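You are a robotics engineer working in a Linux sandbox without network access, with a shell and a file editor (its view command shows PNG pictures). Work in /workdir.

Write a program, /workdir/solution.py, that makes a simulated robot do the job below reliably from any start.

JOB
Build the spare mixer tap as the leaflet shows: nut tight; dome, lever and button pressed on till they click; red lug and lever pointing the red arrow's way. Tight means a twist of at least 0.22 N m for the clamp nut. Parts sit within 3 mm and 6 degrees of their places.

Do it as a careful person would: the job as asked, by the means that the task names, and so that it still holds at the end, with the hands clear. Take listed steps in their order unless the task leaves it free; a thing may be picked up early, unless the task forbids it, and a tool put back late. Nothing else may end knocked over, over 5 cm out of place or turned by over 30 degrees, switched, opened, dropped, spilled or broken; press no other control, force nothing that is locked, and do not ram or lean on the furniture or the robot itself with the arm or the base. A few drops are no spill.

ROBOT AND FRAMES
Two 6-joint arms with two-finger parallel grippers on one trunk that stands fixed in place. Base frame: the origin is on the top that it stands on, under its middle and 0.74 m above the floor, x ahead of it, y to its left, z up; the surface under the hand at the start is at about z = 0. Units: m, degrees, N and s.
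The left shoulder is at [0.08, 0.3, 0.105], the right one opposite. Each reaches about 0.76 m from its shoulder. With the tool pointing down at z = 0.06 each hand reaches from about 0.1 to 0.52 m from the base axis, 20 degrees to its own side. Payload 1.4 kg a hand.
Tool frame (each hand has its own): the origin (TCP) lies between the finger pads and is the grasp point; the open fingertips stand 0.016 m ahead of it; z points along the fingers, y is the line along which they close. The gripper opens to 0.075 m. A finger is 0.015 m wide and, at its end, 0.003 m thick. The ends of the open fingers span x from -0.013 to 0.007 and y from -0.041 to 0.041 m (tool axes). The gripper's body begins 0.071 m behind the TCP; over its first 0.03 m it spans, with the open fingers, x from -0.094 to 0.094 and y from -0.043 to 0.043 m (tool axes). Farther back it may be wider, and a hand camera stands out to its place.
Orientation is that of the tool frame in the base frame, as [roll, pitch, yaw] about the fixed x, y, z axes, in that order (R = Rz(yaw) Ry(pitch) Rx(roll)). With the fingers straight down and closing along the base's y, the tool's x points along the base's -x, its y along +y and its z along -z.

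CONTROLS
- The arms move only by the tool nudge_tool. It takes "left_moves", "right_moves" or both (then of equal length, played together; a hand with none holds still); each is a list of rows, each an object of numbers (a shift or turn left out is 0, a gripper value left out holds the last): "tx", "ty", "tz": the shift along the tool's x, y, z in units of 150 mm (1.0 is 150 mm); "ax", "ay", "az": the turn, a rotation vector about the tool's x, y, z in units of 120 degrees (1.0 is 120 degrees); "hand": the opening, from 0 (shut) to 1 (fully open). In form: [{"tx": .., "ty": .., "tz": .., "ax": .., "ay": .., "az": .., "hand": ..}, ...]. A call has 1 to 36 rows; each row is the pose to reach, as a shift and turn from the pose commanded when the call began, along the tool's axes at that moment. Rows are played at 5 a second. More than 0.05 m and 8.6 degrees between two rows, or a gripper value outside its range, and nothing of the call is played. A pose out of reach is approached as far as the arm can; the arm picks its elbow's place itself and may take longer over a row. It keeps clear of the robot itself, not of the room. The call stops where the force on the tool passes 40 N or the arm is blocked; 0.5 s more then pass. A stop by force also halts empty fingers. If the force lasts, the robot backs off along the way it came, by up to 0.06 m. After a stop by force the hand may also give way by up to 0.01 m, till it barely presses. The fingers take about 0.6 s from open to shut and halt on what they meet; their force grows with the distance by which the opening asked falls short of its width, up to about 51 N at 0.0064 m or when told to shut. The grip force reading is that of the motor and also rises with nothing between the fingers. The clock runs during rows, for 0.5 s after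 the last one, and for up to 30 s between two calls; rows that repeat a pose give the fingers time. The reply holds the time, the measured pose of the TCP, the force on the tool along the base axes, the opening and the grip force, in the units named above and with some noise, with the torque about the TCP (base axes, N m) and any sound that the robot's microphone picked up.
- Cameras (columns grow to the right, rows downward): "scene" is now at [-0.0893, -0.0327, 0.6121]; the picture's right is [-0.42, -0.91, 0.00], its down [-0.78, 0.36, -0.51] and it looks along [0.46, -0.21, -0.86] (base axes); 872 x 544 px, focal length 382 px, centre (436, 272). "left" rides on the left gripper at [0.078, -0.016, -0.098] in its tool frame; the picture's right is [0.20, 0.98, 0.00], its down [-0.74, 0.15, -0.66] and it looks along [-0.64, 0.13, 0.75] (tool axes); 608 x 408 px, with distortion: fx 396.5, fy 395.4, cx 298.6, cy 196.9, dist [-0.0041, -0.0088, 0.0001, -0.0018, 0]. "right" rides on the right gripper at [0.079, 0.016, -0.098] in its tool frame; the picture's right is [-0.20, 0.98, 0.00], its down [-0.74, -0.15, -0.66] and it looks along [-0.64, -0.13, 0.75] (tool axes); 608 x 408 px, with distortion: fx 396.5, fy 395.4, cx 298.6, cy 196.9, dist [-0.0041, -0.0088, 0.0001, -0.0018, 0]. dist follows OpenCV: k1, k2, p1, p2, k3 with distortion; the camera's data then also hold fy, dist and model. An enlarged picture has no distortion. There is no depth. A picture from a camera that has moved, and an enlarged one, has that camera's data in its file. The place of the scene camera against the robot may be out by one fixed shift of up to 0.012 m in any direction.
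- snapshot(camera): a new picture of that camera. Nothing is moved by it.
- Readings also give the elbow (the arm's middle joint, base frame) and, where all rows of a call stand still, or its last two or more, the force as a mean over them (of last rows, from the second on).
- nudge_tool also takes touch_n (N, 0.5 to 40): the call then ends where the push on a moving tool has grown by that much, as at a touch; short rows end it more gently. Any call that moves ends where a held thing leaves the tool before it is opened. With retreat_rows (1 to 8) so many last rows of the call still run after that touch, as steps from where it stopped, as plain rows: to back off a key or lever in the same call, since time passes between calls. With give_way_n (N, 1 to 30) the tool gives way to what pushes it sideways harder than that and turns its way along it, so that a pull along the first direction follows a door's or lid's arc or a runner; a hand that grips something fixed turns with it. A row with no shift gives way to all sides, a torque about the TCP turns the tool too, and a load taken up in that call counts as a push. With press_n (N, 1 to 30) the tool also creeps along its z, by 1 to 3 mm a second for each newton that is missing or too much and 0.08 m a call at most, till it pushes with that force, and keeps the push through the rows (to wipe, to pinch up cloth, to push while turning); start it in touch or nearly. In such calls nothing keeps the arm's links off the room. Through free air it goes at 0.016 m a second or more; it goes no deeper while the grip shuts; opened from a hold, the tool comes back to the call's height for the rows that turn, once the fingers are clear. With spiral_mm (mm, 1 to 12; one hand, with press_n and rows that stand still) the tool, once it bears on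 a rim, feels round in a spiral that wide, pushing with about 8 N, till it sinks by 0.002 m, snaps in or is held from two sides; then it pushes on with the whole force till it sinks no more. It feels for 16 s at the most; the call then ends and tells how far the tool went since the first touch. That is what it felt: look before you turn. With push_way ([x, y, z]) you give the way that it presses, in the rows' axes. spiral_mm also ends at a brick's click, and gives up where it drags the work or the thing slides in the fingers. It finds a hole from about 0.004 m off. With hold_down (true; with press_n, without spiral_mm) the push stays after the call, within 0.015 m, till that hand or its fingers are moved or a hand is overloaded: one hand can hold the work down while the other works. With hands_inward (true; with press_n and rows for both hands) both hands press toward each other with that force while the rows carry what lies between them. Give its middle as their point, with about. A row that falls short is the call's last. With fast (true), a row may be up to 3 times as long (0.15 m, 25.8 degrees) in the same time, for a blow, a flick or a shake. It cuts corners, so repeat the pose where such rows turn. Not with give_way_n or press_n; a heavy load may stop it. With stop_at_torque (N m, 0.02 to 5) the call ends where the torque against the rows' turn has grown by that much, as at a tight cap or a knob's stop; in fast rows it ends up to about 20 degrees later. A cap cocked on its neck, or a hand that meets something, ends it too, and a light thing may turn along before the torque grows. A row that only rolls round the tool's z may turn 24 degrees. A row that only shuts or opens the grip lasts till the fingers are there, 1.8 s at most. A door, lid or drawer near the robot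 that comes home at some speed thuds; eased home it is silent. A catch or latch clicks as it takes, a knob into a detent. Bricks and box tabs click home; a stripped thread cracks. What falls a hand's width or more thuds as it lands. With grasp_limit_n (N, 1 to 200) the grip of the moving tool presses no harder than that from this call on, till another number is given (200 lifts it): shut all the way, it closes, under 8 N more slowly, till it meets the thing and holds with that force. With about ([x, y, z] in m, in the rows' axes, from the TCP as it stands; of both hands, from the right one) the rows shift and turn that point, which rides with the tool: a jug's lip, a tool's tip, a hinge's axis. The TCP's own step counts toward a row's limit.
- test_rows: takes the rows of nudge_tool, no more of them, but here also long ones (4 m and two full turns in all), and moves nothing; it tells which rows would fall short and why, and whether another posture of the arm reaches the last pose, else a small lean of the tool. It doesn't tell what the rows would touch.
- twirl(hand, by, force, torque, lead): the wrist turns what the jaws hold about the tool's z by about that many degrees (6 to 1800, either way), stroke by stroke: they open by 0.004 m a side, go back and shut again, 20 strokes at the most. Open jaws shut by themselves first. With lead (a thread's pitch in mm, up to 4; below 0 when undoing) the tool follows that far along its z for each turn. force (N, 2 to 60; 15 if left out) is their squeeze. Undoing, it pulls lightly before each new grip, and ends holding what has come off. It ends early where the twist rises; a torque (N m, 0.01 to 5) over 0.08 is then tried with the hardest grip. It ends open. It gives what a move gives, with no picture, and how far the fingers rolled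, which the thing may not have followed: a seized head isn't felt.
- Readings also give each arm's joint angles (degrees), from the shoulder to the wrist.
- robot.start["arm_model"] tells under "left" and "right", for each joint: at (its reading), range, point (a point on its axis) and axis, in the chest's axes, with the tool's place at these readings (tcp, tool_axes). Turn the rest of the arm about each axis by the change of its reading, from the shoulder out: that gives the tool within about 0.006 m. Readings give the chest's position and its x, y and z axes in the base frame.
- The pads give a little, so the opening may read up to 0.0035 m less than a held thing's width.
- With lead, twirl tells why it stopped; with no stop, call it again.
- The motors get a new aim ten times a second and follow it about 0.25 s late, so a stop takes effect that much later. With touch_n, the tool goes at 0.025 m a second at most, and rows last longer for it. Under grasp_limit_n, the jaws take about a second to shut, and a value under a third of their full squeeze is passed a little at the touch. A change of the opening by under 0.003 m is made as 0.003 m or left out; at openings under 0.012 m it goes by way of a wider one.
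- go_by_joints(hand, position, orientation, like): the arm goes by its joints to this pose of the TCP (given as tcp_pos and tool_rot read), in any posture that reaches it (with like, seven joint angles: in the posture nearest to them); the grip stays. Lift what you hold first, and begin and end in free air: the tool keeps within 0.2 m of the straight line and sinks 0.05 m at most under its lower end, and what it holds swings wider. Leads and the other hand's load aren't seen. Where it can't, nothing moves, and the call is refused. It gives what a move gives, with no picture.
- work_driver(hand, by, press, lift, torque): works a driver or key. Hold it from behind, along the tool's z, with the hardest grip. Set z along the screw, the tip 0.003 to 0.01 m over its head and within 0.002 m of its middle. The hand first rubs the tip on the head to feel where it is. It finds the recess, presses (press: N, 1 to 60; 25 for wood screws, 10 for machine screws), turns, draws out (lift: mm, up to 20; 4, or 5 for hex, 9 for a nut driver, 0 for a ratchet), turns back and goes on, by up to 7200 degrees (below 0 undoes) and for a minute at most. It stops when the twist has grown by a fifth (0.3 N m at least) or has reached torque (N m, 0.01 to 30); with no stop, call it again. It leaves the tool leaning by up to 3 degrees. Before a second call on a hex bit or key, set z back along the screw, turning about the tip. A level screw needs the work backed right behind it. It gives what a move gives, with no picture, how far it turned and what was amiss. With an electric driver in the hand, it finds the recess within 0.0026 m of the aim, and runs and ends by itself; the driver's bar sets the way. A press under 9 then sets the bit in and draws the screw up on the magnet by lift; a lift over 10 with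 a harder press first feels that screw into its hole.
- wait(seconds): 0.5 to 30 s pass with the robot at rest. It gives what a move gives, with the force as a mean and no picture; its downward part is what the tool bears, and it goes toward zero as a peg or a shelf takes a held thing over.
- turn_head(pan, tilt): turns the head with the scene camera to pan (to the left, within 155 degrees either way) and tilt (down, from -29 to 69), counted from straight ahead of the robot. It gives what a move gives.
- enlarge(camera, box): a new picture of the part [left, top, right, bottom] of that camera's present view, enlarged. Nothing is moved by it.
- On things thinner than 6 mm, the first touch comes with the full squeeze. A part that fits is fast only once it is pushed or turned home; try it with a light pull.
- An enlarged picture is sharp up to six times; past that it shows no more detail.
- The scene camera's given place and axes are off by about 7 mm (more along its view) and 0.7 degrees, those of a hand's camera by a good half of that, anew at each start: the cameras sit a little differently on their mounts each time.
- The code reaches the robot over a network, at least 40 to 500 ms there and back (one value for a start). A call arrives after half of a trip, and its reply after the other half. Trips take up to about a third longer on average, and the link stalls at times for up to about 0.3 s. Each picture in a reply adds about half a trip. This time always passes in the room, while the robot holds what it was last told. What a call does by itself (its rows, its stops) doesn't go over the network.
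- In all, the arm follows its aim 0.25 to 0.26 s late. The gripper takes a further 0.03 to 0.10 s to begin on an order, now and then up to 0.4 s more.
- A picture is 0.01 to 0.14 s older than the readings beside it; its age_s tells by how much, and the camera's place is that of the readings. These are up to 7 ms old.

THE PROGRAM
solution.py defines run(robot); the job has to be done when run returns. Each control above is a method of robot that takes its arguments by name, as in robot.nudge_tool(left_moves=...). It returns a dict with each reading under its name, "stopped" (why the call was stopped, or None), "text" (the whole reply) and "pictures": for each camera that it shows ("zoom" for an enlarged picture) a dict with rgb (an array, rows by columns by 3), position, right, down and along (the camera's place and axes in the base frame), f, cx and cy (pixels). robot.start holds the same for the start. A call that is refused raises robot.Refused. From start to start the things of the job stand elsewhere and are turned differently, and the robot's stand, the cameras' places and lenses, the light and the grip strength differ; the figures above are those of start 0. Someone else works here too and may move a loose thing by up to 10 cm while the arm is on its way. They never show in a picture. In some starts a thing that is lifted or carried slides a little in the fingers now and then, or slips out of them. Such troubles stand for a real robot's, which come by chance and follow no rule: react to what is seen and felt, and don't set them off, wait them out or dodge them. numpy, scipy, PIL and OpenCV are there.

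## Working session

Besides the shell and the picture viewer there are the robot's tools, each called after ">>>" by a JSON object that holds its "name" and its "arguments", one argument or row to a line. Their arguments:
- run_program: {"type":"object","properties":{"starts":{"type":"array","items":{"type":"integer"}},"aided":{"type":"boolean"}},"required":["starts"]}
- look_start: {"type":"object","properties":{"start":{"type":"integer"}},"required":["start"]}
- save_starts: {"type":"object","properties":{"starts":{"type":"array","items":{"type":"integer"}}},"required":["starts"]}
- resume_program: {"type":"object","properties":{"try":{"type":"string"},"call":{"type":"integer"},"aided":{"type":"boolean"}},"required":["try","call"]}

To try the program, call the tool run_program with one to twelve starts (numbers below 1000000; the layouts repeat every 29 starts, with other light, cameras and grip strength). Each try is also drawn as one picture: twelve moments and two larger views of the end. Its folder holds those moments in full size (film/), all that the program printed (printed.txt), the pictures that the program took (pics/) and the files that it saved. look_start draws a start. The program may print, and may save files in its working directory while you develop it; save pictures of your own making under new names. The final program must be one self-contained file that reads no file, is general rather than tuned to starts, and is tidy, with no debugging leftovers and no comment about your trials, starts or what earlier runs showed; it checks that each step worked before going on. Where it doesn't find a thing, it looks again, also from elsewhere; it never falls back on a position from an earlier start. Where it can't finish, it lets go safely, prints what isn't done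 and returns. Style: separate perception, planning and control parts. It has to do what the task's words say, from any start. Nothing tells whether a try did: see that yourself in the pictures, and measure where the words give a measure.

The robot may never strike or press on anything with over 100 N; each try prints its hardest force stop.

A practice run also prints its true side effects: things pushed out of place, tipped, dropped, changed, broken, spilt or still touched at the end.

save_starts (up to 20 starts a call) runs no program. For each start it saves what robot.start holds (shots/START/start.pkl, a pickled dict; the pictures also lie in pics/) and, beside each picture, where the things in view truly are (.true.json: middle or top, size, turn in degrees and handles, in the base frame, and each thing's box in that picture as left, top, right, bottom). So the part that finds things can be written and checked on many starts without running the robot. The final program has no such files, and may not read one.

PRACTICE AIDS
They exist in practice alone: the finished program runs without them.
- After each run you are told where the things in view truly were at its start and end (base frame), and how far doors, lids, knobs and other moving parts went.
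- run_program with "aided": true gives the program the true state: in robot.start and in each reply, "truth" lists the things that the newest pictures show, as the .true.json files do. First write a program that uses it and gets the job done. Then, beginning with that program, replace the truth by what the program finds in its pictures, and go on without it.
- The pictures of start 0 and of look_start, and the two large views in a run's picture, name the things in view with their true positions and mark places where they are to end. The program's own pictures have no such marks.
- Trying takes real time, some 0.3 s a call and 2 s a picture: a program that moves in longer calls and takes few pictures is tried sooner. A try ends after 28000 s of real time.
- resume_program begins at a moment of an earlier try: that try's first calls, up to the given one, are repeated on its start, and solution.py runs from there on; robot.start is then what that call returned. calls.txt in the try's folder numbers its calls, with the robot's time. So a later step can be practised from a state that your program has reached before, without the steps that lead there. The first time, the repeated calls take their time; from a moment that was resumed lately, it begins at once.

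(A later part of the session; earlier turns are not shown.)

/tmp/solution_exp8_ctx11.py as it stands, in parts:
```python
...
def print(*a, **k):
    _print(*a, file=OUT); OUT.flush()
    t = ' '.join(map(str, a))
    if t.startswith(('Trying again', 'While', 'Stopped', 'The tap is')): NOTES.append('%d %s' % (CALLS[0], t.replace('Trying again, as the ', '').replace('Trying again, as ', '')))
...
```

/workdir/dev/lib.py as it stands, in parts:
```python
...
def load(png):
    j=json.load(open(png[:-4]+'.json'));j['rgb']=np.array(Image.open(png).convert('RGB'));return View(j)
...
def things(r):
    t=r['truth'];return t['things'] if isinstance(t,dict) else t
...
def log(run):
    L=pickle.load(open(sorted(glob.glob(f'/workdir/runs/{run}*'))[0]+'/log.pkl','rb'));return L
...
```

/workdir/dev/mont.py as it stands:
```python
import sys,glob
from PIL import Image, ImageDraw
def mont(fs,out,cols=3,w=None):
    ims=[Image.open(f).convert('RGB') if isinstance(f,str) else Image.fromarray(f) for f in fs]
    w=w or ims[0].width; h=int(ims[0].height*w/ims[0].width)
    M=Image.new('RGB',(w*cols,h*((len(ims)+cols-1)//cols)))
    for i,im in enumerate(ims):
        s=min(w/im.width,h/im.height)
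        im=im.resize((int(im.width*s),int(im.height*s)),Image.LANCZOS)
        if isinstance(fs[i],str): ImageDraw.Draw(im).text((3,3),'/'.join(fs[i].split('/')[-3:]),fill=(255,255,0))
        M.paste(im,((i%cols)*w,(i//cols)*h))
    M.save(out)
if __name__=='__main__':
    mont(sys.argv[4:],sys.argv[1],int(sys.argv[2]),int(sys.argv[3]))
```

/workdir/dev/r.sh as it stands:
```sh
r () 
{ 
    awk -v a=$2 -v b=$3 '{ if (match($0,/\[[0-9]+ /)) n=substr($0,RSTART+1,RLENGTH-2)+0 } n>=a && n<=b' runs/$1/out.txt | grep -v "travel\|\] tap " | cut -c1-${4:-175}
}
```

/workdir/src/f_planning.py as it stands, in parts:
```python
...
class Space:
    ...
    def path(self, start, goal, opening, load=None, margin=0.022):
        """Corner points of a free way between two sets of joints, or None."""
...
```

```bash
cd /workdir; . dev/r.sh; r 024_start75 128 180 150; python - <<'E'
import cv2,numpy as np,glob
fs=[f for f in sorted(glob.glob('runs/024_start75/fit_1[4-7]*')) if 'held' in f or 'tri' in f]
print(fs)
a=[cv2.resize(cv2.imread(f),(608,380)) for f in fs if 'held' in f][:6]
cv2.imwrite('/tmp/m.png',np.vstack([np.hstack(a[:3]),np.hstack(a[3:6])]))
E
```

```text
   [128 212s] fingers miss [-0.5   0.19  0.39 -0.06  0.06  0.06] F [ 0.6  0.5 -0.2] M [-0.03  0.02  0.  ] op 63.6 0.0
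[131 218s] ontap bearing ring 0.71 170 [ -0.1    0.16  55.2   -0.26   0.27 -29.74]
   truth bearing ring [0.245, 0.023, 0.06] -162.0 0 [0.056, 0.064]
   truth bearing ring [0.304, -0.337, 0.004] -135.0 0 [0.0, 0.008]
== [132 218s] spout [ 608.86 -402.94    6.3 ] right 1.6 3 None
[134 224s] front spout 0.82 63 [ 612.18 -405.17   10.  ] 109 15 [ 3.32 -2.23  3.71 -0.44 -0.63  0.75]
   [135 226s] settled miss [-0.69  0.42 -2.06  0.06  0.09  0.12] F [-0.5  0.7 -0.2] M [-0.02  0.01  0.01] op 42.0 0.1
   [136 228s] settled miss [-0.12  0.1  -0.64  0.03 -0.1   0.1 ] F [-0.3  0.   0.3] M [ 0.   -0.02  0.  ] op 42.0 0.0
   [137 228s] fingers miss [ 0.41 -0.29 -0.14  0.31 -0.22 -0.15] F [-0.1 -0.6  1.3] M [0.1  0.02 0.02] op 24.4 59.6
[141 238s]   tapfit 0.40 131 [-0.01  0.2   0.08 -0.05  0.04  0.03]
[141 238s] held 0.83 234 [-1.71 -1.66 -1.24  2.96 -0.07 -1.31]
[141 238s]   tapfit 0.42 138 [-0.01  0.21  0.08 -0.05  0.04  0.02]
   [143 241s] settled miss [-0.32  0.45 -1.45 -0.19  0.12  0.28] F [ 0.   0.5 -4.1] M [-0.01  0.02 -0.03] op 24.4 60.1
[143 241s] witness None
[144 241s]   tapfit 0.42 137 [ 0.01  0.19  0.11 -0.01  0.03  0.01]
[144 241s] held 0.86 236 [-2.97  0.07 -3.15  1.45 -0.85 -0.31]
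[144 241s]   tapfit 0.41 140 [ 0.01  0.18  0.18 -0.02  0.04  0.01]
   [147 245s] settled miss [-0.26  0.46  0.24  0.11  0.11 -0.13] F [ 0.3  0.6 -3.4] M [-0.01 -0.02  0.01] op 24.4 59.8
[148 245s]   tapfit 0.30 96 [ 0.04  0.09  0.03 -0.02  0.03  0.05]
[148 245s] held 0.86 224 [ 0.06 -0.39 -0.14 -0.   -0.24  0.09]
[149 245s]   tapfit 0.27 96 [ 0.02  0.18  0.2   0.02  0.02 -0.01]
[149 245s] held 0.84 221 [ 0.06 -0.42 -0.08  0.05 -0.22  0.07]
Trying again, as the spout and the tap do not show together.
[155 256s] front board 0.96 283 [262.08  37.51   0.08] 52 0 [ 0.09 -0.03  0.08  0.09 -0.02  0.01]
== survey [156 256s] lack [] 336 22
[159 264s]   tapfit 0.18 61 [-0.17  0.34  0.15  0.02  0.02 -0.  ]
[159 264s] held 0.80 218 [ 0.93 -1.42  1.    0.35 -0.08 -0.03]
[159 264s]   tapfit 0.17 56 [-0.05  0.18  0.07  0.03  0.01  0.02]
[160 264s]   tapfit 0.19 67 [-0.28  0.42  0.39  0.02  0.03 -0.04]
[160 264s] held 0.80 215 [ 0.98 -1.34  1.01  0.32 -0.09 -0.03]
[160 264s]   tapfit 0.17 60 [-0.2   0.43  0.34  0.01  0.03 -0.04]
Trying again, as the spout and the tap do not show together.
[165 277s] held 0.90 74 [-0.67  0.59  4.17  0.61 -1.19  0.02]
   [166 279s] lower to 12.3 lag 4.1 miss [-0.83 -1.25  5.18 -0.12 -0.51 -0.44] F [-1.5 -0.2 -2.5] M [0.   0.11 0.02] op 24.4 59.8
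   [167 280s] bear [3.] at 12.3 lag 3.0 miss [-0.63 -0.84  0.57 -0.06 -0.8  -0.44] F [-0.6 -0.8 -0.1] M [-0.03  0.26  0.04] op 24.4 60.2
   [169 283s] fingers miss [-0.39 -0.61 -0.31  0.1   0.02 -0.07] F [-1.  -0.3 -0.5] M [ 0.02 -0.02  0.01] op 40.5 0.2
[173 288s] front board 0.95 333 [261.99  37.59   0.04] 52 0 [-0.01  0.05  0.04 -0.01 -0.02 -0.  ]
[175 288s] front spout 0.89 284 [ 390.69 -501.73   17.23] -2 31 [-8.98  8.22  1.88  0.14  1.5  -1.19]
== survey [175 288s] lack [] 330 29
== [175 288s] spout [ 395.11 -505.6    12.73] right 1.2 122 None
[177 297s] front spout 0.65 82 [ 397.48 -510.12   12.2 ] -0 31 [ 2.37 -4.51 -0.53  3.15  0.11  0.66]
   [179 300s] settled miss [-0.17 -0.04 -0.54 -0.19  0.15  0.06] F [-1.4 -0.8  0. ] M [-0.01  0.05  0.02] op 40.3 0.1
['runs/024_start75/fit_141_held.jpg', 'runs/024_start75/fit_144_held.jpg', 'runs/024_start75/fit_148_held.jpg', 'runs/024_start75/fit_149_held.jpg', 'runs/024_start75/fit_159_held.jpg', 'runs/024_start75/fit_160_held.jpg', 'runs/024_start75/fit_165_held.jpg']
```

View /tmp/m.png

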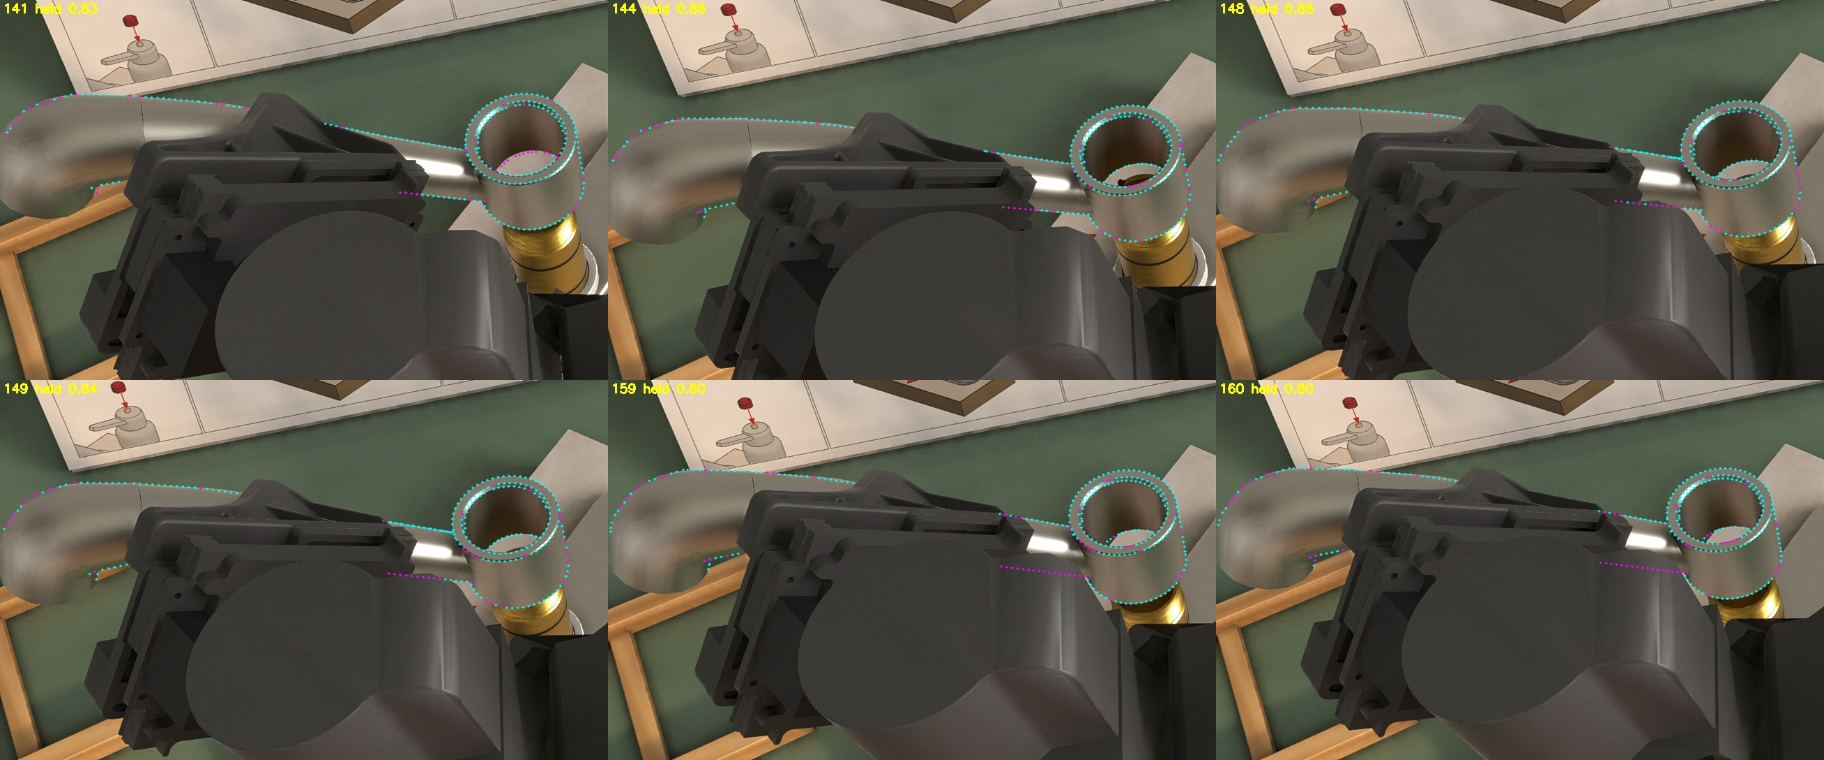

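```bash
cd /workdir; . dev/r.sh; r 024_start87 420 470 140 | grep -v tapfit | head -40; echo; r 024_start82 500 520 170 | grep -v tapfit | tail -22
```

```text
[420 777s] ontap lever 0.91 324 [ -0.07  -0.02 141.59   0.07  -0.7   -0.12]
   truth steel lever [0.293, -0.183, 0.159] -88.0 0 [0.142, 0.176]
== [421 777s] button [ 168.5  -216.04   -0.05] left 2.1 571 None
[424 786s] front button 0.91 379 [ 167.74 -217.9     1.7 ] 0 0 [-0.76 -1.86  1.75 -0.45 -0.01  0.  ]
   [427 790s] settled miss [ 0.64 -1.18  0.47 -0.18 -0.05  0.05] F [ 0.4 -0.1 -0.5] M [0.03 0.02 0.02] op 33.3 0.0
   [428 791s] settled miss [ 0.67  0.12 -0.39 -0.19 -0.06 -0.05] F [-0.6 -0.2  0.4] M [0.01 0.   0.03] op 33.3 0.1
   [429 792s] fingers miss [-0.04  0.22 -0.91 -0.03  0.06 -0.25] F [-0.7 -0.8 -0.4] M [ 0.   -0.03 -0.02] op 15.6 51.1
[432 799s] held 0.86 180 [-0.33 -0.09 -1.29  0.18 -2.31 -0.47]
Trying again, as the button cannot be fitted as it is held.
[437 808s] held 0.74 266 [ 0.8  -0.26 -1.22  0.02  0.18 -0.27]
   [438 811s] lower to 2.0 lag 0.4 miss [ 0.93  0.72  0.36  0.1  -0.02  0.4 ] F [-0.1 -0.3  0.9] M [0.02 0.01 0.  ] op 15.6 51.4
   [439 813s] bear [3.] at 2.0 lag -0.1 miss [ 0.4   0.91 -0.41  0.14 -0.2   0.13] F [0.9 0.7 2.9] M [-0.03  0.04  0.  ] op 15.6 51.0
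   [441 815s] fingers miss [ 0.22 -0.48  0.33 -0.16  0.14  0.13] F [ 0.2 -1.   0.5] M [ 0.03 -0.01  0.01] op 32.0 0.0
[445 822s] front board 0.98 328 [ 326.88 -191.18   -0.15] -178 0 [ 0.14 -0.1  -0.15  0.08 -0.1   0.04]
[447 822s] front button 0.96 177 [121.44  14.42   2.03] -60 0 [ 0.98 -1.52  0.12 -0.11 -0.14  0.  ]
== survey [447 822s] lack [] 300 21
== [447 822s] button [122.06  14.53   0.03] right 0.5 447 None
[450 831s] front button 0.96 400 [121.65  16.91   1.63] -60 0 [-0.41  2.38  1.6   0.44  0.21  0.  ]
   [451 834s] settled miss [-0.02 -0.57  0.4  -0.09  0.12 -0.02] F [ 0.2 -0.1  1.3] M [-0.02 -0.04  0.04] op 33.0 0.1
   [454 837s] settled miss [ 0.27  0.12 -0.3   0.01  0.13 -0.02] F [-0.2 -1.  -0.6] M [-0.01  0.    0.  ] op 33.0 0.1
   [455 838s] fingers miss [ 0.48  0.62 -0.4   0.02 -0.05 -0.01] F [0.6 0.6 0.2] M [-0.04 -0.01  0.03] op 16.0 50.7
[459 848s] held 0.71 159 [-0.48  0.16 -0.08 -0.01 -1.27  0.03]
   [461 852s] settled miss [-0.11  0.37 -2.62 -0.2   0.46 -0.12] F [-0.5 -1.1 -0.8] M [0.02 0.02 0.  ] op 16.0 51.5
[461 852s] witness [-46.65  25.66 -31.34  71.94 -27.34  52.45]
[464 857s] held 0.70 161 [ 0.02 -0.02  0.02 -0.03  0.34 -0.02]
[464 857s] TRI button [0.71 0.62] 209 [-0.29  0.05  0.62  1.26  0.58  0.04] depth -0.35
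   [465 859s] settled miss [ 0.06  0.27 -1.57 -0.52  0.43 -0.2 ] F [ 0.7  0.3 -0.5] M [ 0.    0.01 -0.07] op 16.0 51.0
[467 859s] held 0.67 158 [ 0.08 -0.02 -0.23 -0.17 -0.76  0.28]
[467 859s] TRI button [0.67 0.63] 203 [-0.21  0.02  0.52  0.5   1.13  0.2 ] depth -0.58
   [468 862s] settled miss [-0.12 -0.37 -1.25 -0.04  0.32 -0.02] F [0.6 0.2 0.4] M [-0.03  0.02 -0.02] op 16.0 51.0
[470 862s] held 0.69 157 [ 0.19 -0.03 -0.46 -0.1  -1.36  0.15]
[470 862s] TRI button [0.7  0.51] 198 [-0.08 -0.02  0.16  0.09 -0.17 -0.06] depth 0.42

   [500 814s] settled miss [-0.12 -0.62  0.24 -0.06  0.01 -0.13] F [ 0.5 -0.2 -0.7] M [ 0.02 -0.01  0.01] op 35.1 50.7
[500 814s] witness [ 35.5    8.33   3.03  46.55  32.48 -60.63]
[503 818s] held 0.80 236 [-0.02  0.03  0.03  0.02 -0.08  0.11]
[503 818s] TRI lever [0.8  0.84] 468 [-0.06 -0.03  0.01  0.43 -0.14  0.07] depth -1.93
   [504 821s] lower to 160.4 lag 1.5 miss [-0.78 -0.42  1.54 -0.08 -0.05 -0.21] F [ 0.8  0.4 -0.4] M [-0.02 -0.02  0.  ] op 35.1 51.1
   [506 823s] settled miss [-0.35  0.2  -0.95 -0.04  0.07  0.05] F [-0.4 -0.6 -0.4] M [0.   0.02 0.01] op 35.1 50.8
   [507 824s] lower to 149.9 lag 4.7 miss [ 0.81  0.54  4.66  0.03 -0.12  0.24] F [-1.3 -0.9  3. ] M [-0.01  0.03 -0.02] op 35.1 51.0
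   [508 825s] bear [2.5] at 149.9 lag 4.7 miss [ 0.71  0.74 -0.01 -0.12 -0.18  0.23] F [ 0.8 -0.6  0.3] M [ 0.02 -0.01  0.  ] op 35.1 50.4
   [509 828s] feel True off [ 0.57  0.28  7.69  0.47  0.75 -4.1 ] miss [-0.44  0.12 -4.96  0.5   0.73  0.09] F [ 1.1 -0.3  0.8] M [0.04 0.03 0.03] op 35.1 51.0
   [510 829s] lower to 141.9 lag 2.4 miss [ 0.01 -0.46  2.44 -0.23  0.33 -0.7 ] F [-0.9  0.7  0. ] M [-0.02 -0.06 -0.08] op 35.1 50.9
   [511 831s] bear [2.5] at 141.9 lag 2.4 miss [ 0.14  0.05 -0.07  0.04  0.1  -0.1 ] F [0.1 0.7 0. ] M [ 0.01 -0.12 -0.11] op 35.1 51.2
   BIAS lever felt [ 0.67  0.34  2.35  0.04  0.1  -0.1 ]
   [512 832s] push 9 miss [-0.86 -0.94 -0.89  0.04  0.32 -0.24] F [0.8 0.3 5.6] M [-0.01 -0.07 -0.13] op 35.1 50.4
   [513 834s] push 14 miss [-1.46 -0.82 -1.89  0.4   0.79 -0.4 ] F [-0.6  0.2 10.1] M [ 0.02 -0.15 -0.16] op 35.1 50.7
   [514 835s] push 18 miss [-1.84 -0.11 -3.38  0.68  1.22 -0.32] F [-0.3  0.6 14.1] M [-0.01 -0.14 -0.08] op 35.1 51.4
   [515 836s] push 22 miss [-2.43 -0.09 -4.29  0.48  1.25 -0.33] F [ 0.  -0.2 19.1] M [ 0.02 -0.02 -0.09] op 35.1 50.9
  [516 837.2] None left hand out of reach, approached as far as the arm can: row 1 (row 1: the arm would meet the other arm; short by 0.004 m and 1.0 degrees)
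Trying again, as the left arm was stopped: out of reach.
  [517 838.0] None heard: snap
  [520 844.4] None heard: pop
```

```bash
cd /workdir; . dev/r.sh; r 024_start83 252 400 110 | grep -v "tapfit\|settled" | head -120
```

```text
   [255 531s] fingers miss [-1.1   0.6  -0.63  0.03  0.4  -0.33] F [-0.8  0.3 -0.6] M [-0.01 -0.05  0.02] op 4
[259 540s] ontap spout 0.84 222 [ 0.05 -0.23 65.1   0.31  1.84  2.62]
   truth swivel spout [0.222, -0.193, 0.125] -83.0 2 [0.059, 0.191]
== [259 540s] bearing ring [ 241.32 -408.48    0.07] right 0.3 393 None
[261 545s] front bearing ring 0.02 7 [ 249.68 -409.33    0.99] -0 0 [ 8.36 -0.86  0.92  0.02  0.01 -0.  ]
Trying again, as the bearing ring is not where it was.
[265 550s] front board 0.96 394 [ 295.23 -190.43   -0.  ] -176 0 [ 0.01  0.01 -0.   -0.   -0.    0.01]
   forget bearing ring [ 241.32 -408.48    0.07]
[267 550s] front bearing ring 0.39 160 [ 148.83 -435.42   -1.05] 0 1 [-1.17  3.58 -1.05  1.3  -0.56  0.  ]
[274 562s] ontap bearing ring 0.42 100 [  0.18   0.13 103.56  -0.15   0.1  176.11]
   truth bearing ring [0.138, -0.217, 0.004] -11.0 0 [0.0, 0.008]
   truth bearing ring [0.307, -0.183, 0.06] -38.0 1 [0.056, 0.065]
[275 562s] front bearing ring 0.01 3 [ 244.05 -406.78   -0.04] -0 0 [ 2.73  1.7  -0.11  0.03 -0.08 -0.  ]
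[277 562s] front bearing ring 0.00 0 [ 336. -313.    0.] 0 0 [0. 0. 0. 0. 0. 0.]
[278 562s] front bearing ring 0.00 0 [ 336. -292.    0.] 0 0 [0. 0. 0. 0. 0. 0.]
[279 562s] front bearing ring 0.25 37 [ 284.8  -284.62   43.93] 0 0 [7.91 2.64 3.03 0.07 0.02 0.  ]
== survey [279 562s] lack ['bearing ring'] 293 47
[282 572s] front bearing ring 0.36 146 [ 135.87 -431.49    2.57] 0 1 [3.87 4.51 2.57 0.52 0.08 0.  ]
[285 579s] front bearing ring 0.31 130 [ 143.9  -427.13    0.58] -0 0 [-3.1  -3.13  0.58  0.11 -0.01 -0.  ]
[293 600s] front bearing ring 0.33 65 [ 134.21 -430.77    3.99] 0 0 [-3.79 -0.77  3.99  0.18 -0.28  0.  ]
[316 675s] front bearing ring 0.08 30 [ 265.85 -640.75   -4.64] 0 0 [ 4.85 -3.75 -4.64  0.12 -0.05  0.  ]
== survey [330 716s] lack ['bearing ring'] 126 15
== spout yaw 0.0
[331 716s] ontap spout 0.83 219 [ 0.04 -0.22 65.06  0.29  1.8   2.56]
   truth swivel spout [0.222, -0.193, 0.125] -83.0 2 [0.059, 0.191]
Trying again, as the bearing ring was not found.
[333 716s] front board 0.96 394 [ 295.22 -190.47   -0.07] -176 0 [-0.   -0.02 -0.07 -0.01 -0.01  0.  ]
[341 733s] ontap bearing ring 0.38 81 [  0.08   0.01 103.16  -0.39  -0.14 176.11]
   truth bearing ring [0.138, -0.217, 0.004] -11.0 0 [0.0, 0.008]
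   truth bearing ring [0.307, -0.183, 0.06] -38.0 1 [0.056, 0.065]
[342 733s] front bearing ring 0.01 6 [ 239.94 -404.57   -1.83] -0 0 [-1.38  3.91 -1.9  -0.04 -0.06  0.  ]
[344 733s] front bearing ring 0.00 0 [585. -46.   0.] 0 0 [0. 0. 0. 0. 0. 0.]
[345 733s] front bearing ring 0.81 321 [ 121.79 -219.6    12.35] 0 0 [-4.21  6.4  12.35 -0.11  0.39  0.  ]
== survey [345 733s] lack [] 294 42
== spout yaw -29.999999999999996
[346 733s] ontap spout 0.82 216 [ 0.02 -0.23 65.09  0.3   1.83  2.57]
   truth swivel spout [0.222, -0.193, 0.125] -83.0 2 [0.059, 0.191]
== swivel [346 733s] 2.565971447560091 to -29.999999999999996
   [354 759s] fingers miss [ 0.11 -0.34 -1.06  0.25  0.02 -0.01] F [ 1.  -0.3 -0.4] M [ 0.03 -0.19 -0.02] op 2
   [358 766s] fingers miss [-0.5   0.31 -1.6   0.09  0.18 -0.  ] F [-0.5 -0.5  0. ] M [-0.04 -0.03  0.  ] op 4
[362 774s] ontap spout 0.92 228 [ -0.13  -0.19  64.9    0.28   1.74 -29.27]
   truth swivel spout [0.229, -0.147, 0.125] -115.0 2 [0.058, 0.191]
== [362 774s] bearing ring [ 126.11 -223.89   -0.15] right 2.3 251 None
[364 780s] front bearing ring 0.87 233 [ 123.84 -222.81    3.3 ] 0 0 [-2.27  1.09  3.45 -0.04  0.05  0.  ]
   [371 791s] fingers miss [ 1.51  0.79  0.43  0.61 -0.6  -0.02] F [0.7 0.8 0.3] M [-0.03  0.02  0.  ] op 47.5
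[374 798s] held 0.82 339 [-0.79  0.02  0.62  0.13  0.05  0.06]
[375 801s] witness [-76.03 -10.88  24.12  40.3   22.95  -9.42]
[378 806s] held 0.84 344 [ 0.01 -0.   -0.03 -0.06 -0.   -0.09]
[378 806s] TRI bearing ring [0.83 0.69] 545 [ 0.09  0.07 -0.2   0.46  0.48 -0.03] depth 2.83
[381 808s] held 0.84 351 [-0.11 -0.07  0.22 -0.33 -0.51  0.01]
[381 808s] TRI bearing ring [0.83 0.7 ] 552 [ 0.12  0.06 -0.23  0.22  0.49  0.38] depth 2.85
   [382 812s] lower to 132.4 lag -0.6 miss [-1.09 -0.73 -0.63  0.02  0.35 -0.07] F [1.6 0.1 0.8] M [-0.02 -0.0
   [385 816s] lower to 121.4 lag -0.2 miss [-0.3  -0.1  -0.23 -0.1   0.14 -0.09] F [0.  0.3 1.1] M [-0.03  0. 
   [386 817s] lower to 107.6 lag 3.0 miss [-0.58  0.53  3.02 -0.04 -0.57  0.03] F [1.  0.  1.1] M [-0.02  0.08
   [387 819s] bear [2.5] at 107.6 lag 1.0 miss [-0.12 -1.28 -2.03 -0.32 -0.35 -0.14] F [-0.4  0.2 -0.9] M [ 0.
   [388 820s] bear [2.5] at 107.6 lag 0.8 miss [-0.11 -0.78 -0.2  -0.32 -0.35 -0.04] F [0.  1.3 1.3] M [ 0.05 
   BIAS bearing ring felt [ 0.   -0.88  0.78 -0.32 -0.35 -0.04]
   [390 822s] fingers miss [ 0.09 -0.19  0.38  0.1  -0.11 -0.11] F [-0.5 -0.2 -0.2] M [ 0.01 -0.01  0.03] op 6
[394 834s] ontap bearing ring 0.69 175 [  0.08  -0.15 104.79   0.51   1.45  89.93]
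   truth bearing ring [0.307, -0.183, 0.11] -97.0 2 [0.105, 0.115]
   truth bearing ring [0.307, -0.183, 0.06] -40.0 1 [0.056, 0.065]
== [395 834s] cartridge [ 247.24 -661.65   -0.22] right 0.7 616 None
[397 841s] front cartridge 0.78 239 [ 244.52 -663.91    5.18] -151 1 [-5.64 -3.02  5.4  -0.56  0.13 29.8 ]
== [397 841s] cartridge [ 244.52 -663.91    5.18] right 0.9 612 None
[400 849s] front cartridge 0.78 276 [ 246.25 -664.19    5.87] -151 1 [ 1.74 -0.27  0.69 -0.05 -0.03 -0.39]
```

```bash
cd /workdir; . dev/r.sh; r 024_start83 0 225 130 | grep "ring\|survey\|Trying\|forget" | head -40; r 024_start83 515 575 120 | grep "==\|Trying\|forget\|front\|truth" | head -50
```

```text
[20 12s] front bearing ring 0.87 355 [ 236.19 -398.71   11.63] 0 0 [-6.81  7.29 11.63 -0.09  0.25  0.  ]
== survey [28 47s] lack ['bearing ring'] 546 80
[67 126s] front bearing ring 0.33 134 [ 140.15 -427.91    5.81] -0 0 [-0.85  2.09  5.81 -0.43  0.2  -0.  ]
[107 257s] front bearing ring 0.10 36 [ 148.88 -426.5    -2.41] 0 0 [-7.12  6.5  -2.41  0.17 -0.23  0.  ]
[110 261s] front bearing ring 0.33 89 [ 133.48 -442.18   -0.76] 0 0 [-1.52  2.82 -0.76 -0.02 -0.3   0.  ]
[111 261s] front bearing ring 0.92 366 [ 241.87 -404.97    5.57] -0 0 [ 1.87  4.03  5.57 -0.43 -0.03 -0.  ]
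== survey [112 269s] lack [] 382 29
== [176 379s] bearing ring [ 242.39 -406.16    0.13] right 1.1 427 None
== [176 379s] bearing ring [ 241.32 -408.48    0.07] right 1.2 427 None
[178 384s] front bearing ring 0.96 380 [ 241.4  -407.04    3.81] 0 0 [-0.99 -0.88  3.68 -0.38  0.02  0.  ]
   BIAS bearing ring felt [ 0.08 -1.59  0.94 -0.28 -0.19 -0.47]
[202 427s] ontap bearing ring 0.80 191 [  0.24  -0.12  55.25  -0.2   -0.01 -50.42]
   truth bearing ring [0.138, -0.217, 0.004] -11.0 0 [0.0, 0.008]
   truth bearing ring [0.307, -0.183, 0.06] -5.0 0 [0.056, 0.064]
   truth swivel spout [0.222, -0.192, 0.125] -84.0 2 [0.059, 0.191]
== [522 1112s] dome [ 125.78 -223.81  -10.54] left inf 0 None
Trying again, as the dome cannot be taken where it lies.
[524 1112s] front board 0.98 324 [ 295.31 -190.45   -0.02] -176 0 [ 0.09 -0.   -0.02  0.08 -0.09  0.03]
   forget dome [ 125.78 -223.81  -10.54]
[526 1112s] front dome 0.66 240 [ 143.59 -424.2    -0.08] -0 2 [-3.41 -0.2  -0.08  1.76 -0.12 -0.  ]
== survey [526 1112s] lack [] 318 40
== [526 1112s] dome [ 143.57 -424.59   -0.08] right 0.3 362 None
[528 1121s] front dome 0.70 252 [ 142.69 -426.13    2.83] -0 0 [-0.88 -1.54  2.91 -0.06  0.33 -0.  ]
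   truth dome cover [0.308, -0.183, 0.127] 73.0 0 [0.115, 0.14]
== [558 1166s] lever [ 363.08 -512.43    0.05] right 0.2 201 None
[560 1171s] front lever 0.03 11 [ 378.77 -512.69    1.13] 129 0 [15.69 -0.26  1.08  0.07  0.05  7.96]
Trying again, as the lever is not where it was.
[564 1176s] front board 0.98 321 [ 295.31 -190.45   -0.01] -176 0 [ 0.08  0.   -0.01  0.08 -0.08  0.03]
   forget lever [ 363.08 -512.43    0.05]
[566 1176s] front lever 0.88 311 [ 264.41 -514.81   -1.62] 134 1 [-2.3   1.9  -1.62  0.28  0.43 -1.33]
== survey [566 1176s] lack [] 321 41
== [566 1176s] lever [ 263.7  -513.67    0.1 ] right 0.2 198 None
[568 1183s] front lever 0.89 310 [ 263.97 -518.42    1.46] 134 0 [ 0.27 -4.76  1.37 -0.06  0.08  0.01]
```

```bash
cd /workdir; . dev/r.sh; r 024_start83 0 28 130 | grep "front"; python - <<'E'
import cv2,numpy as np,glob
fs=[f for f in sorted(glob.glob('runs/024_start83/fit_0[12]*front*'))]
print(fs)
a=[cv2.resize(cv2.imread(f),(545,340)) for f in fs][-6:]
cv2.imwrite('/tmp/m.png',np.vstack([np.hstack(a[:3]),np.hstack(a[3:6])]))
E
```

```text
[5 12s] front board 0.95 501 [ 290.09 -188.04    7.5 ] -176 0 [-9.91  1.96  7.5  -0.07  0.49 -3.61]
[9 12s] front leaflet 0.77 407 [ 582.29 -116.55    3.97] 0 1 [-5.71  4.45  3.97  0.97  0.2   0.14]
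[10 12s] front spout stand 0.79 314 [ 494.92 -437.28    6.31] -97 1 [1.61 1.39 6.31 0.63 0.2  0.58]
[11 12s] front plate rest 0.47 187 [246.04 105.01  -1.1 ] 115 0 [-2.96  1.01 -1.1   0.05 -0.1   2.39]
[12 12s] front deck plate 0.98 408 [227.9  147.74  10.51] 115 0 [ 2.9   4.74 -3.49  0.46 -0.15  2.42]
[13 12s] front gasket 0.94 389 [264.56  63.16  14.18] 115 0 [ 0.56  4.16  0.18 -0.24 -0.11  2.47]
[14 12s] front spout 0.42 130 [ 474.1  -417.21   41.37] -81 29 [  2.47  -3.73 -11.83  -5.69  10.47  -3.3 ]
[15 12s] front clamp nut 0.92 345 [ 427.19 -144.48    6.5 ] -0 0 [-7.81  0.52  6.5  -0.07 -0.06 -0.  ]
[16 12s] front cartridge 0.75 246 [ 244.68 -656.89    4.29] 30 1 [ 3.03 -7.11  4.29 -0.53 -0.01 -0.44]
[17 12s] front button 0.99 169 [ 188.52 -632.99   -2.35] 0 0 [-0.48 -1.99 -2.35 -0.27  0.13  0.  ]
[18 12s] front lever 0.76 270 [ 365.2  -514.87   -2.99] 121 0 [-1.32 -0.19 -2.99 -0.06  0.28  1.45]
[19 12s] front dome 0.31 113 [ 129.96 -227.92   -3.53] -0 0 [ 6.96 -4.92 -3.53 -0.14  0.01 -0.  ]
[20 12s] front bearing ring 0.87 355 [ 236.19 -398.71   11.63] 0 0 [-6.81  7.29 11.63 -0.09  0.25  0.  ]
['runs/024_start83/fit_010_front.jpg', 'runs/024_start83/fit_011_front.jpg', 'runs/024_start83/fit_012_front.jpg', 'runs/024_start83/fit_013_front.jpg', 'runs/024_start83/fit_014_front.jpg', 'runs/024_start83/fit_015_front.jpg', 'runs/024_start83/fit_016_front.jpg', 'runs/024_start83/fit_017_front.jpg', 'runs/024_start83/fit_018_front.jpg', 'runs/024_start83/fit_019_front.jpg', 'runs/024_start83/fit_020_front.jpg']
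```

View /tmp/m.png

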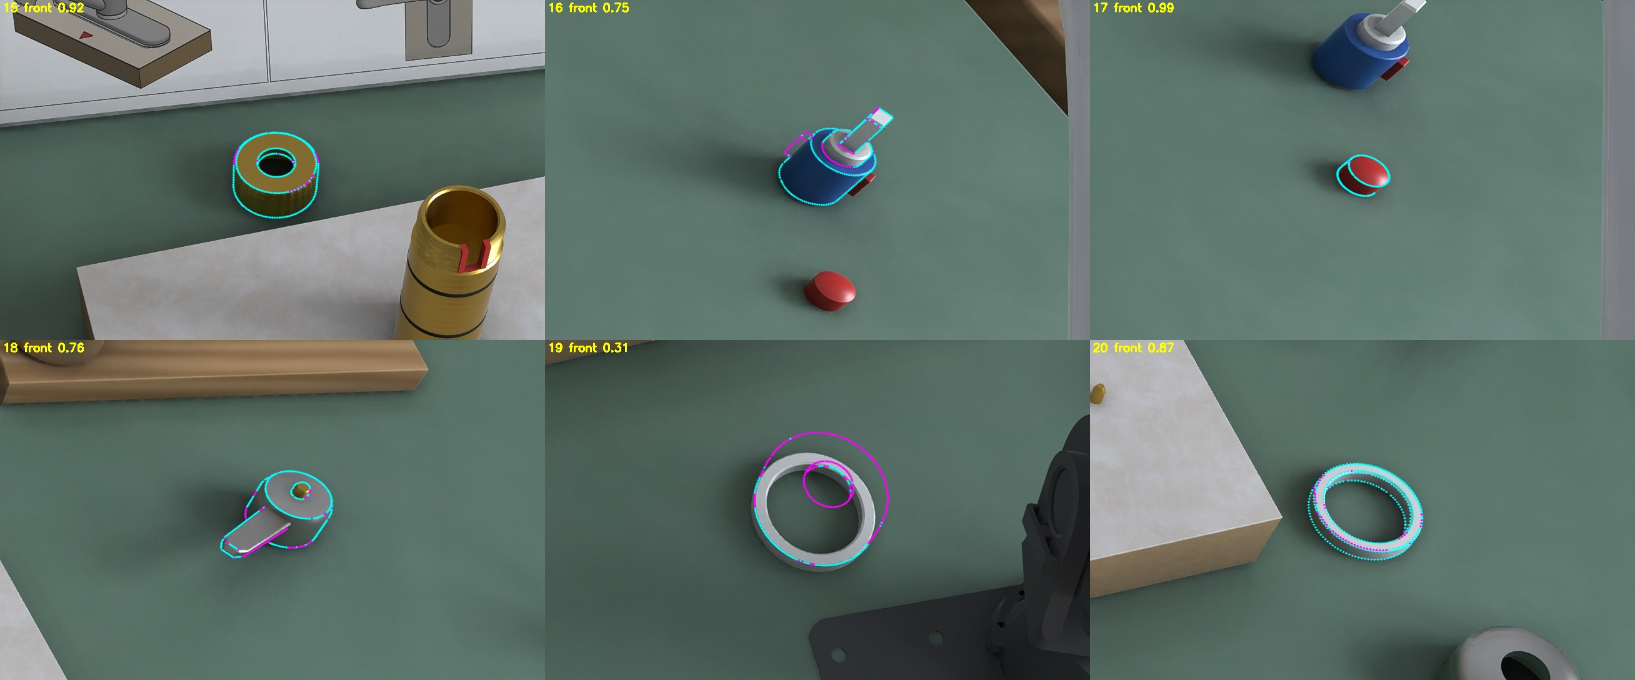

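```bash
cd /workdir/dev; cat > sl3.py <<'E'
from lib import *
import glob
for d in sorted(glob.glob('../runs/0[12]*_*')):
    if not os.path.exists(d+'/out.txt'): continue
    o=open(d+'/out.txt').read()
    if 'slipped out' not in o or not os.path.exists(d+'/log.pkl'): continue
    L=pickle.load(open(d+'/log.pkl','rb'))
    for i,e in enumerate(L):
        if e['r']['stopped'] and 'left the tool' in e['r']['stopped']:
            side='left' if 'left_moves' in e['args'] else 'right'
            j=i
            while j>0 and not ('grasp_limit_n' in L[j]['args']): j-=1
            nm=o.split('[%d '%e['n'])[1] if '[%d '%e['n'] in o else ''
            nm=nm.split('as the ')[1].split(' slipped')[0] if 'as the ' in nm else '?'
            tr=None
            for f in L[i+1:i+14]:
                if 'truth' in f['r'] and f.get('side')=='scene':
                    tr=[(t['centre'],t['tilt']) for t in things(f['r']) if nm.split()[-1] in t['name'] and (nm!='lever' or 'steel' in t['name']) and 'stand' not in t['name'] and 'rest' not in t['name']];break
            print(d[8:],nm,'calls after grip',i-j,'dt %.1f'%(e['r']['time_s']-L[j]['r']['time_s']),'grip',np.round(L[j]['r'][side+'_tcp_pos'],2),'slip',np.round(e['r'][side+'_tcp_pos'],2),tr)
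E
python sl3.py
```

```text
017_start0 ? calls after grip 1 dt 2.1 grip [ 0.43 -0.67  0.03] slip [ 0.43 -0.67  0.06] []
020_start29 spout calls after grip 2 dt 4.6 grip [ 0.42 -0.66  0.04] slip [ 0.48 -0.54  0.16] [([0.546, -0.521, 0.03], 94)]
020_start39 deck plate calls after grip 2 dt 3.2 grip [0.22 0.45 0.02] slip [0.3  0.38 0.1 ] [([0.279, 0.446, 0.02], 0)]
020_start41 gasket calls after grip 1 dt 2.7 grip [0.27 0.21 0.03] slip [0.27 0.21 0.06] [([0.248, 0.206, 0.016], 0)]
021_start84 bearing ring calls after grip 2 dt 4.8 grip [0.1  0.02 0.03] slip [0.2  0.07 0.17] None
022_start52 lever calls after grip 26 dt 53.2 grip [ 0.33 -0.39  0.03] slip [ 0.34 -0.39  0.47] [([0.187, -0.302, 0.017], 0)]
022_start52 lever calls after grip 2 dt 3.5 grip [ 0.21 -0.31  0.03] slip [ 0.32 -0.23  0.16] [([0.38, -0.161, 0.014], 90)]
022_start58 bearing ring calls after grip 2 dt 5.9 grip [ 0.13 -0.38  0.02] slip [ 0.32 -0.21  0.21] [([0.33, -0.249, 0.06], 0), ([0.318, -0.182, 0.06], 1)]
024_start73 spout calls after grip 2 dt 4.7 grip [ 0.63 -0.32  0.04] slip [ 0.62 -0.19  0.17] [([0.634, -0.228, 0.023], 30)]
024_start76 clamp nut calls after grip 2 dt 5.3 grip [ 0.35 -0.25  0.02] slip [ 0.43 -0.13  0.13] [([0.419, -0.175, 0.025], 0)]
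024_start81 bearing ring calls after grip 3 dt 9.2 grip [ 0.33 -0.39  0.03] slip [0.36 0.07 0.19] [([0.163, -0.119, 0.004], 0), ([0.43, 0.012, 0.004], 180)]
024_start82 gasket calls after grip 2 dt 4.0 grip [0.33 0.39 0.03] slip [0.37 0.31 0.11] [([0.376, 0.333, 0.015], 16)]
```

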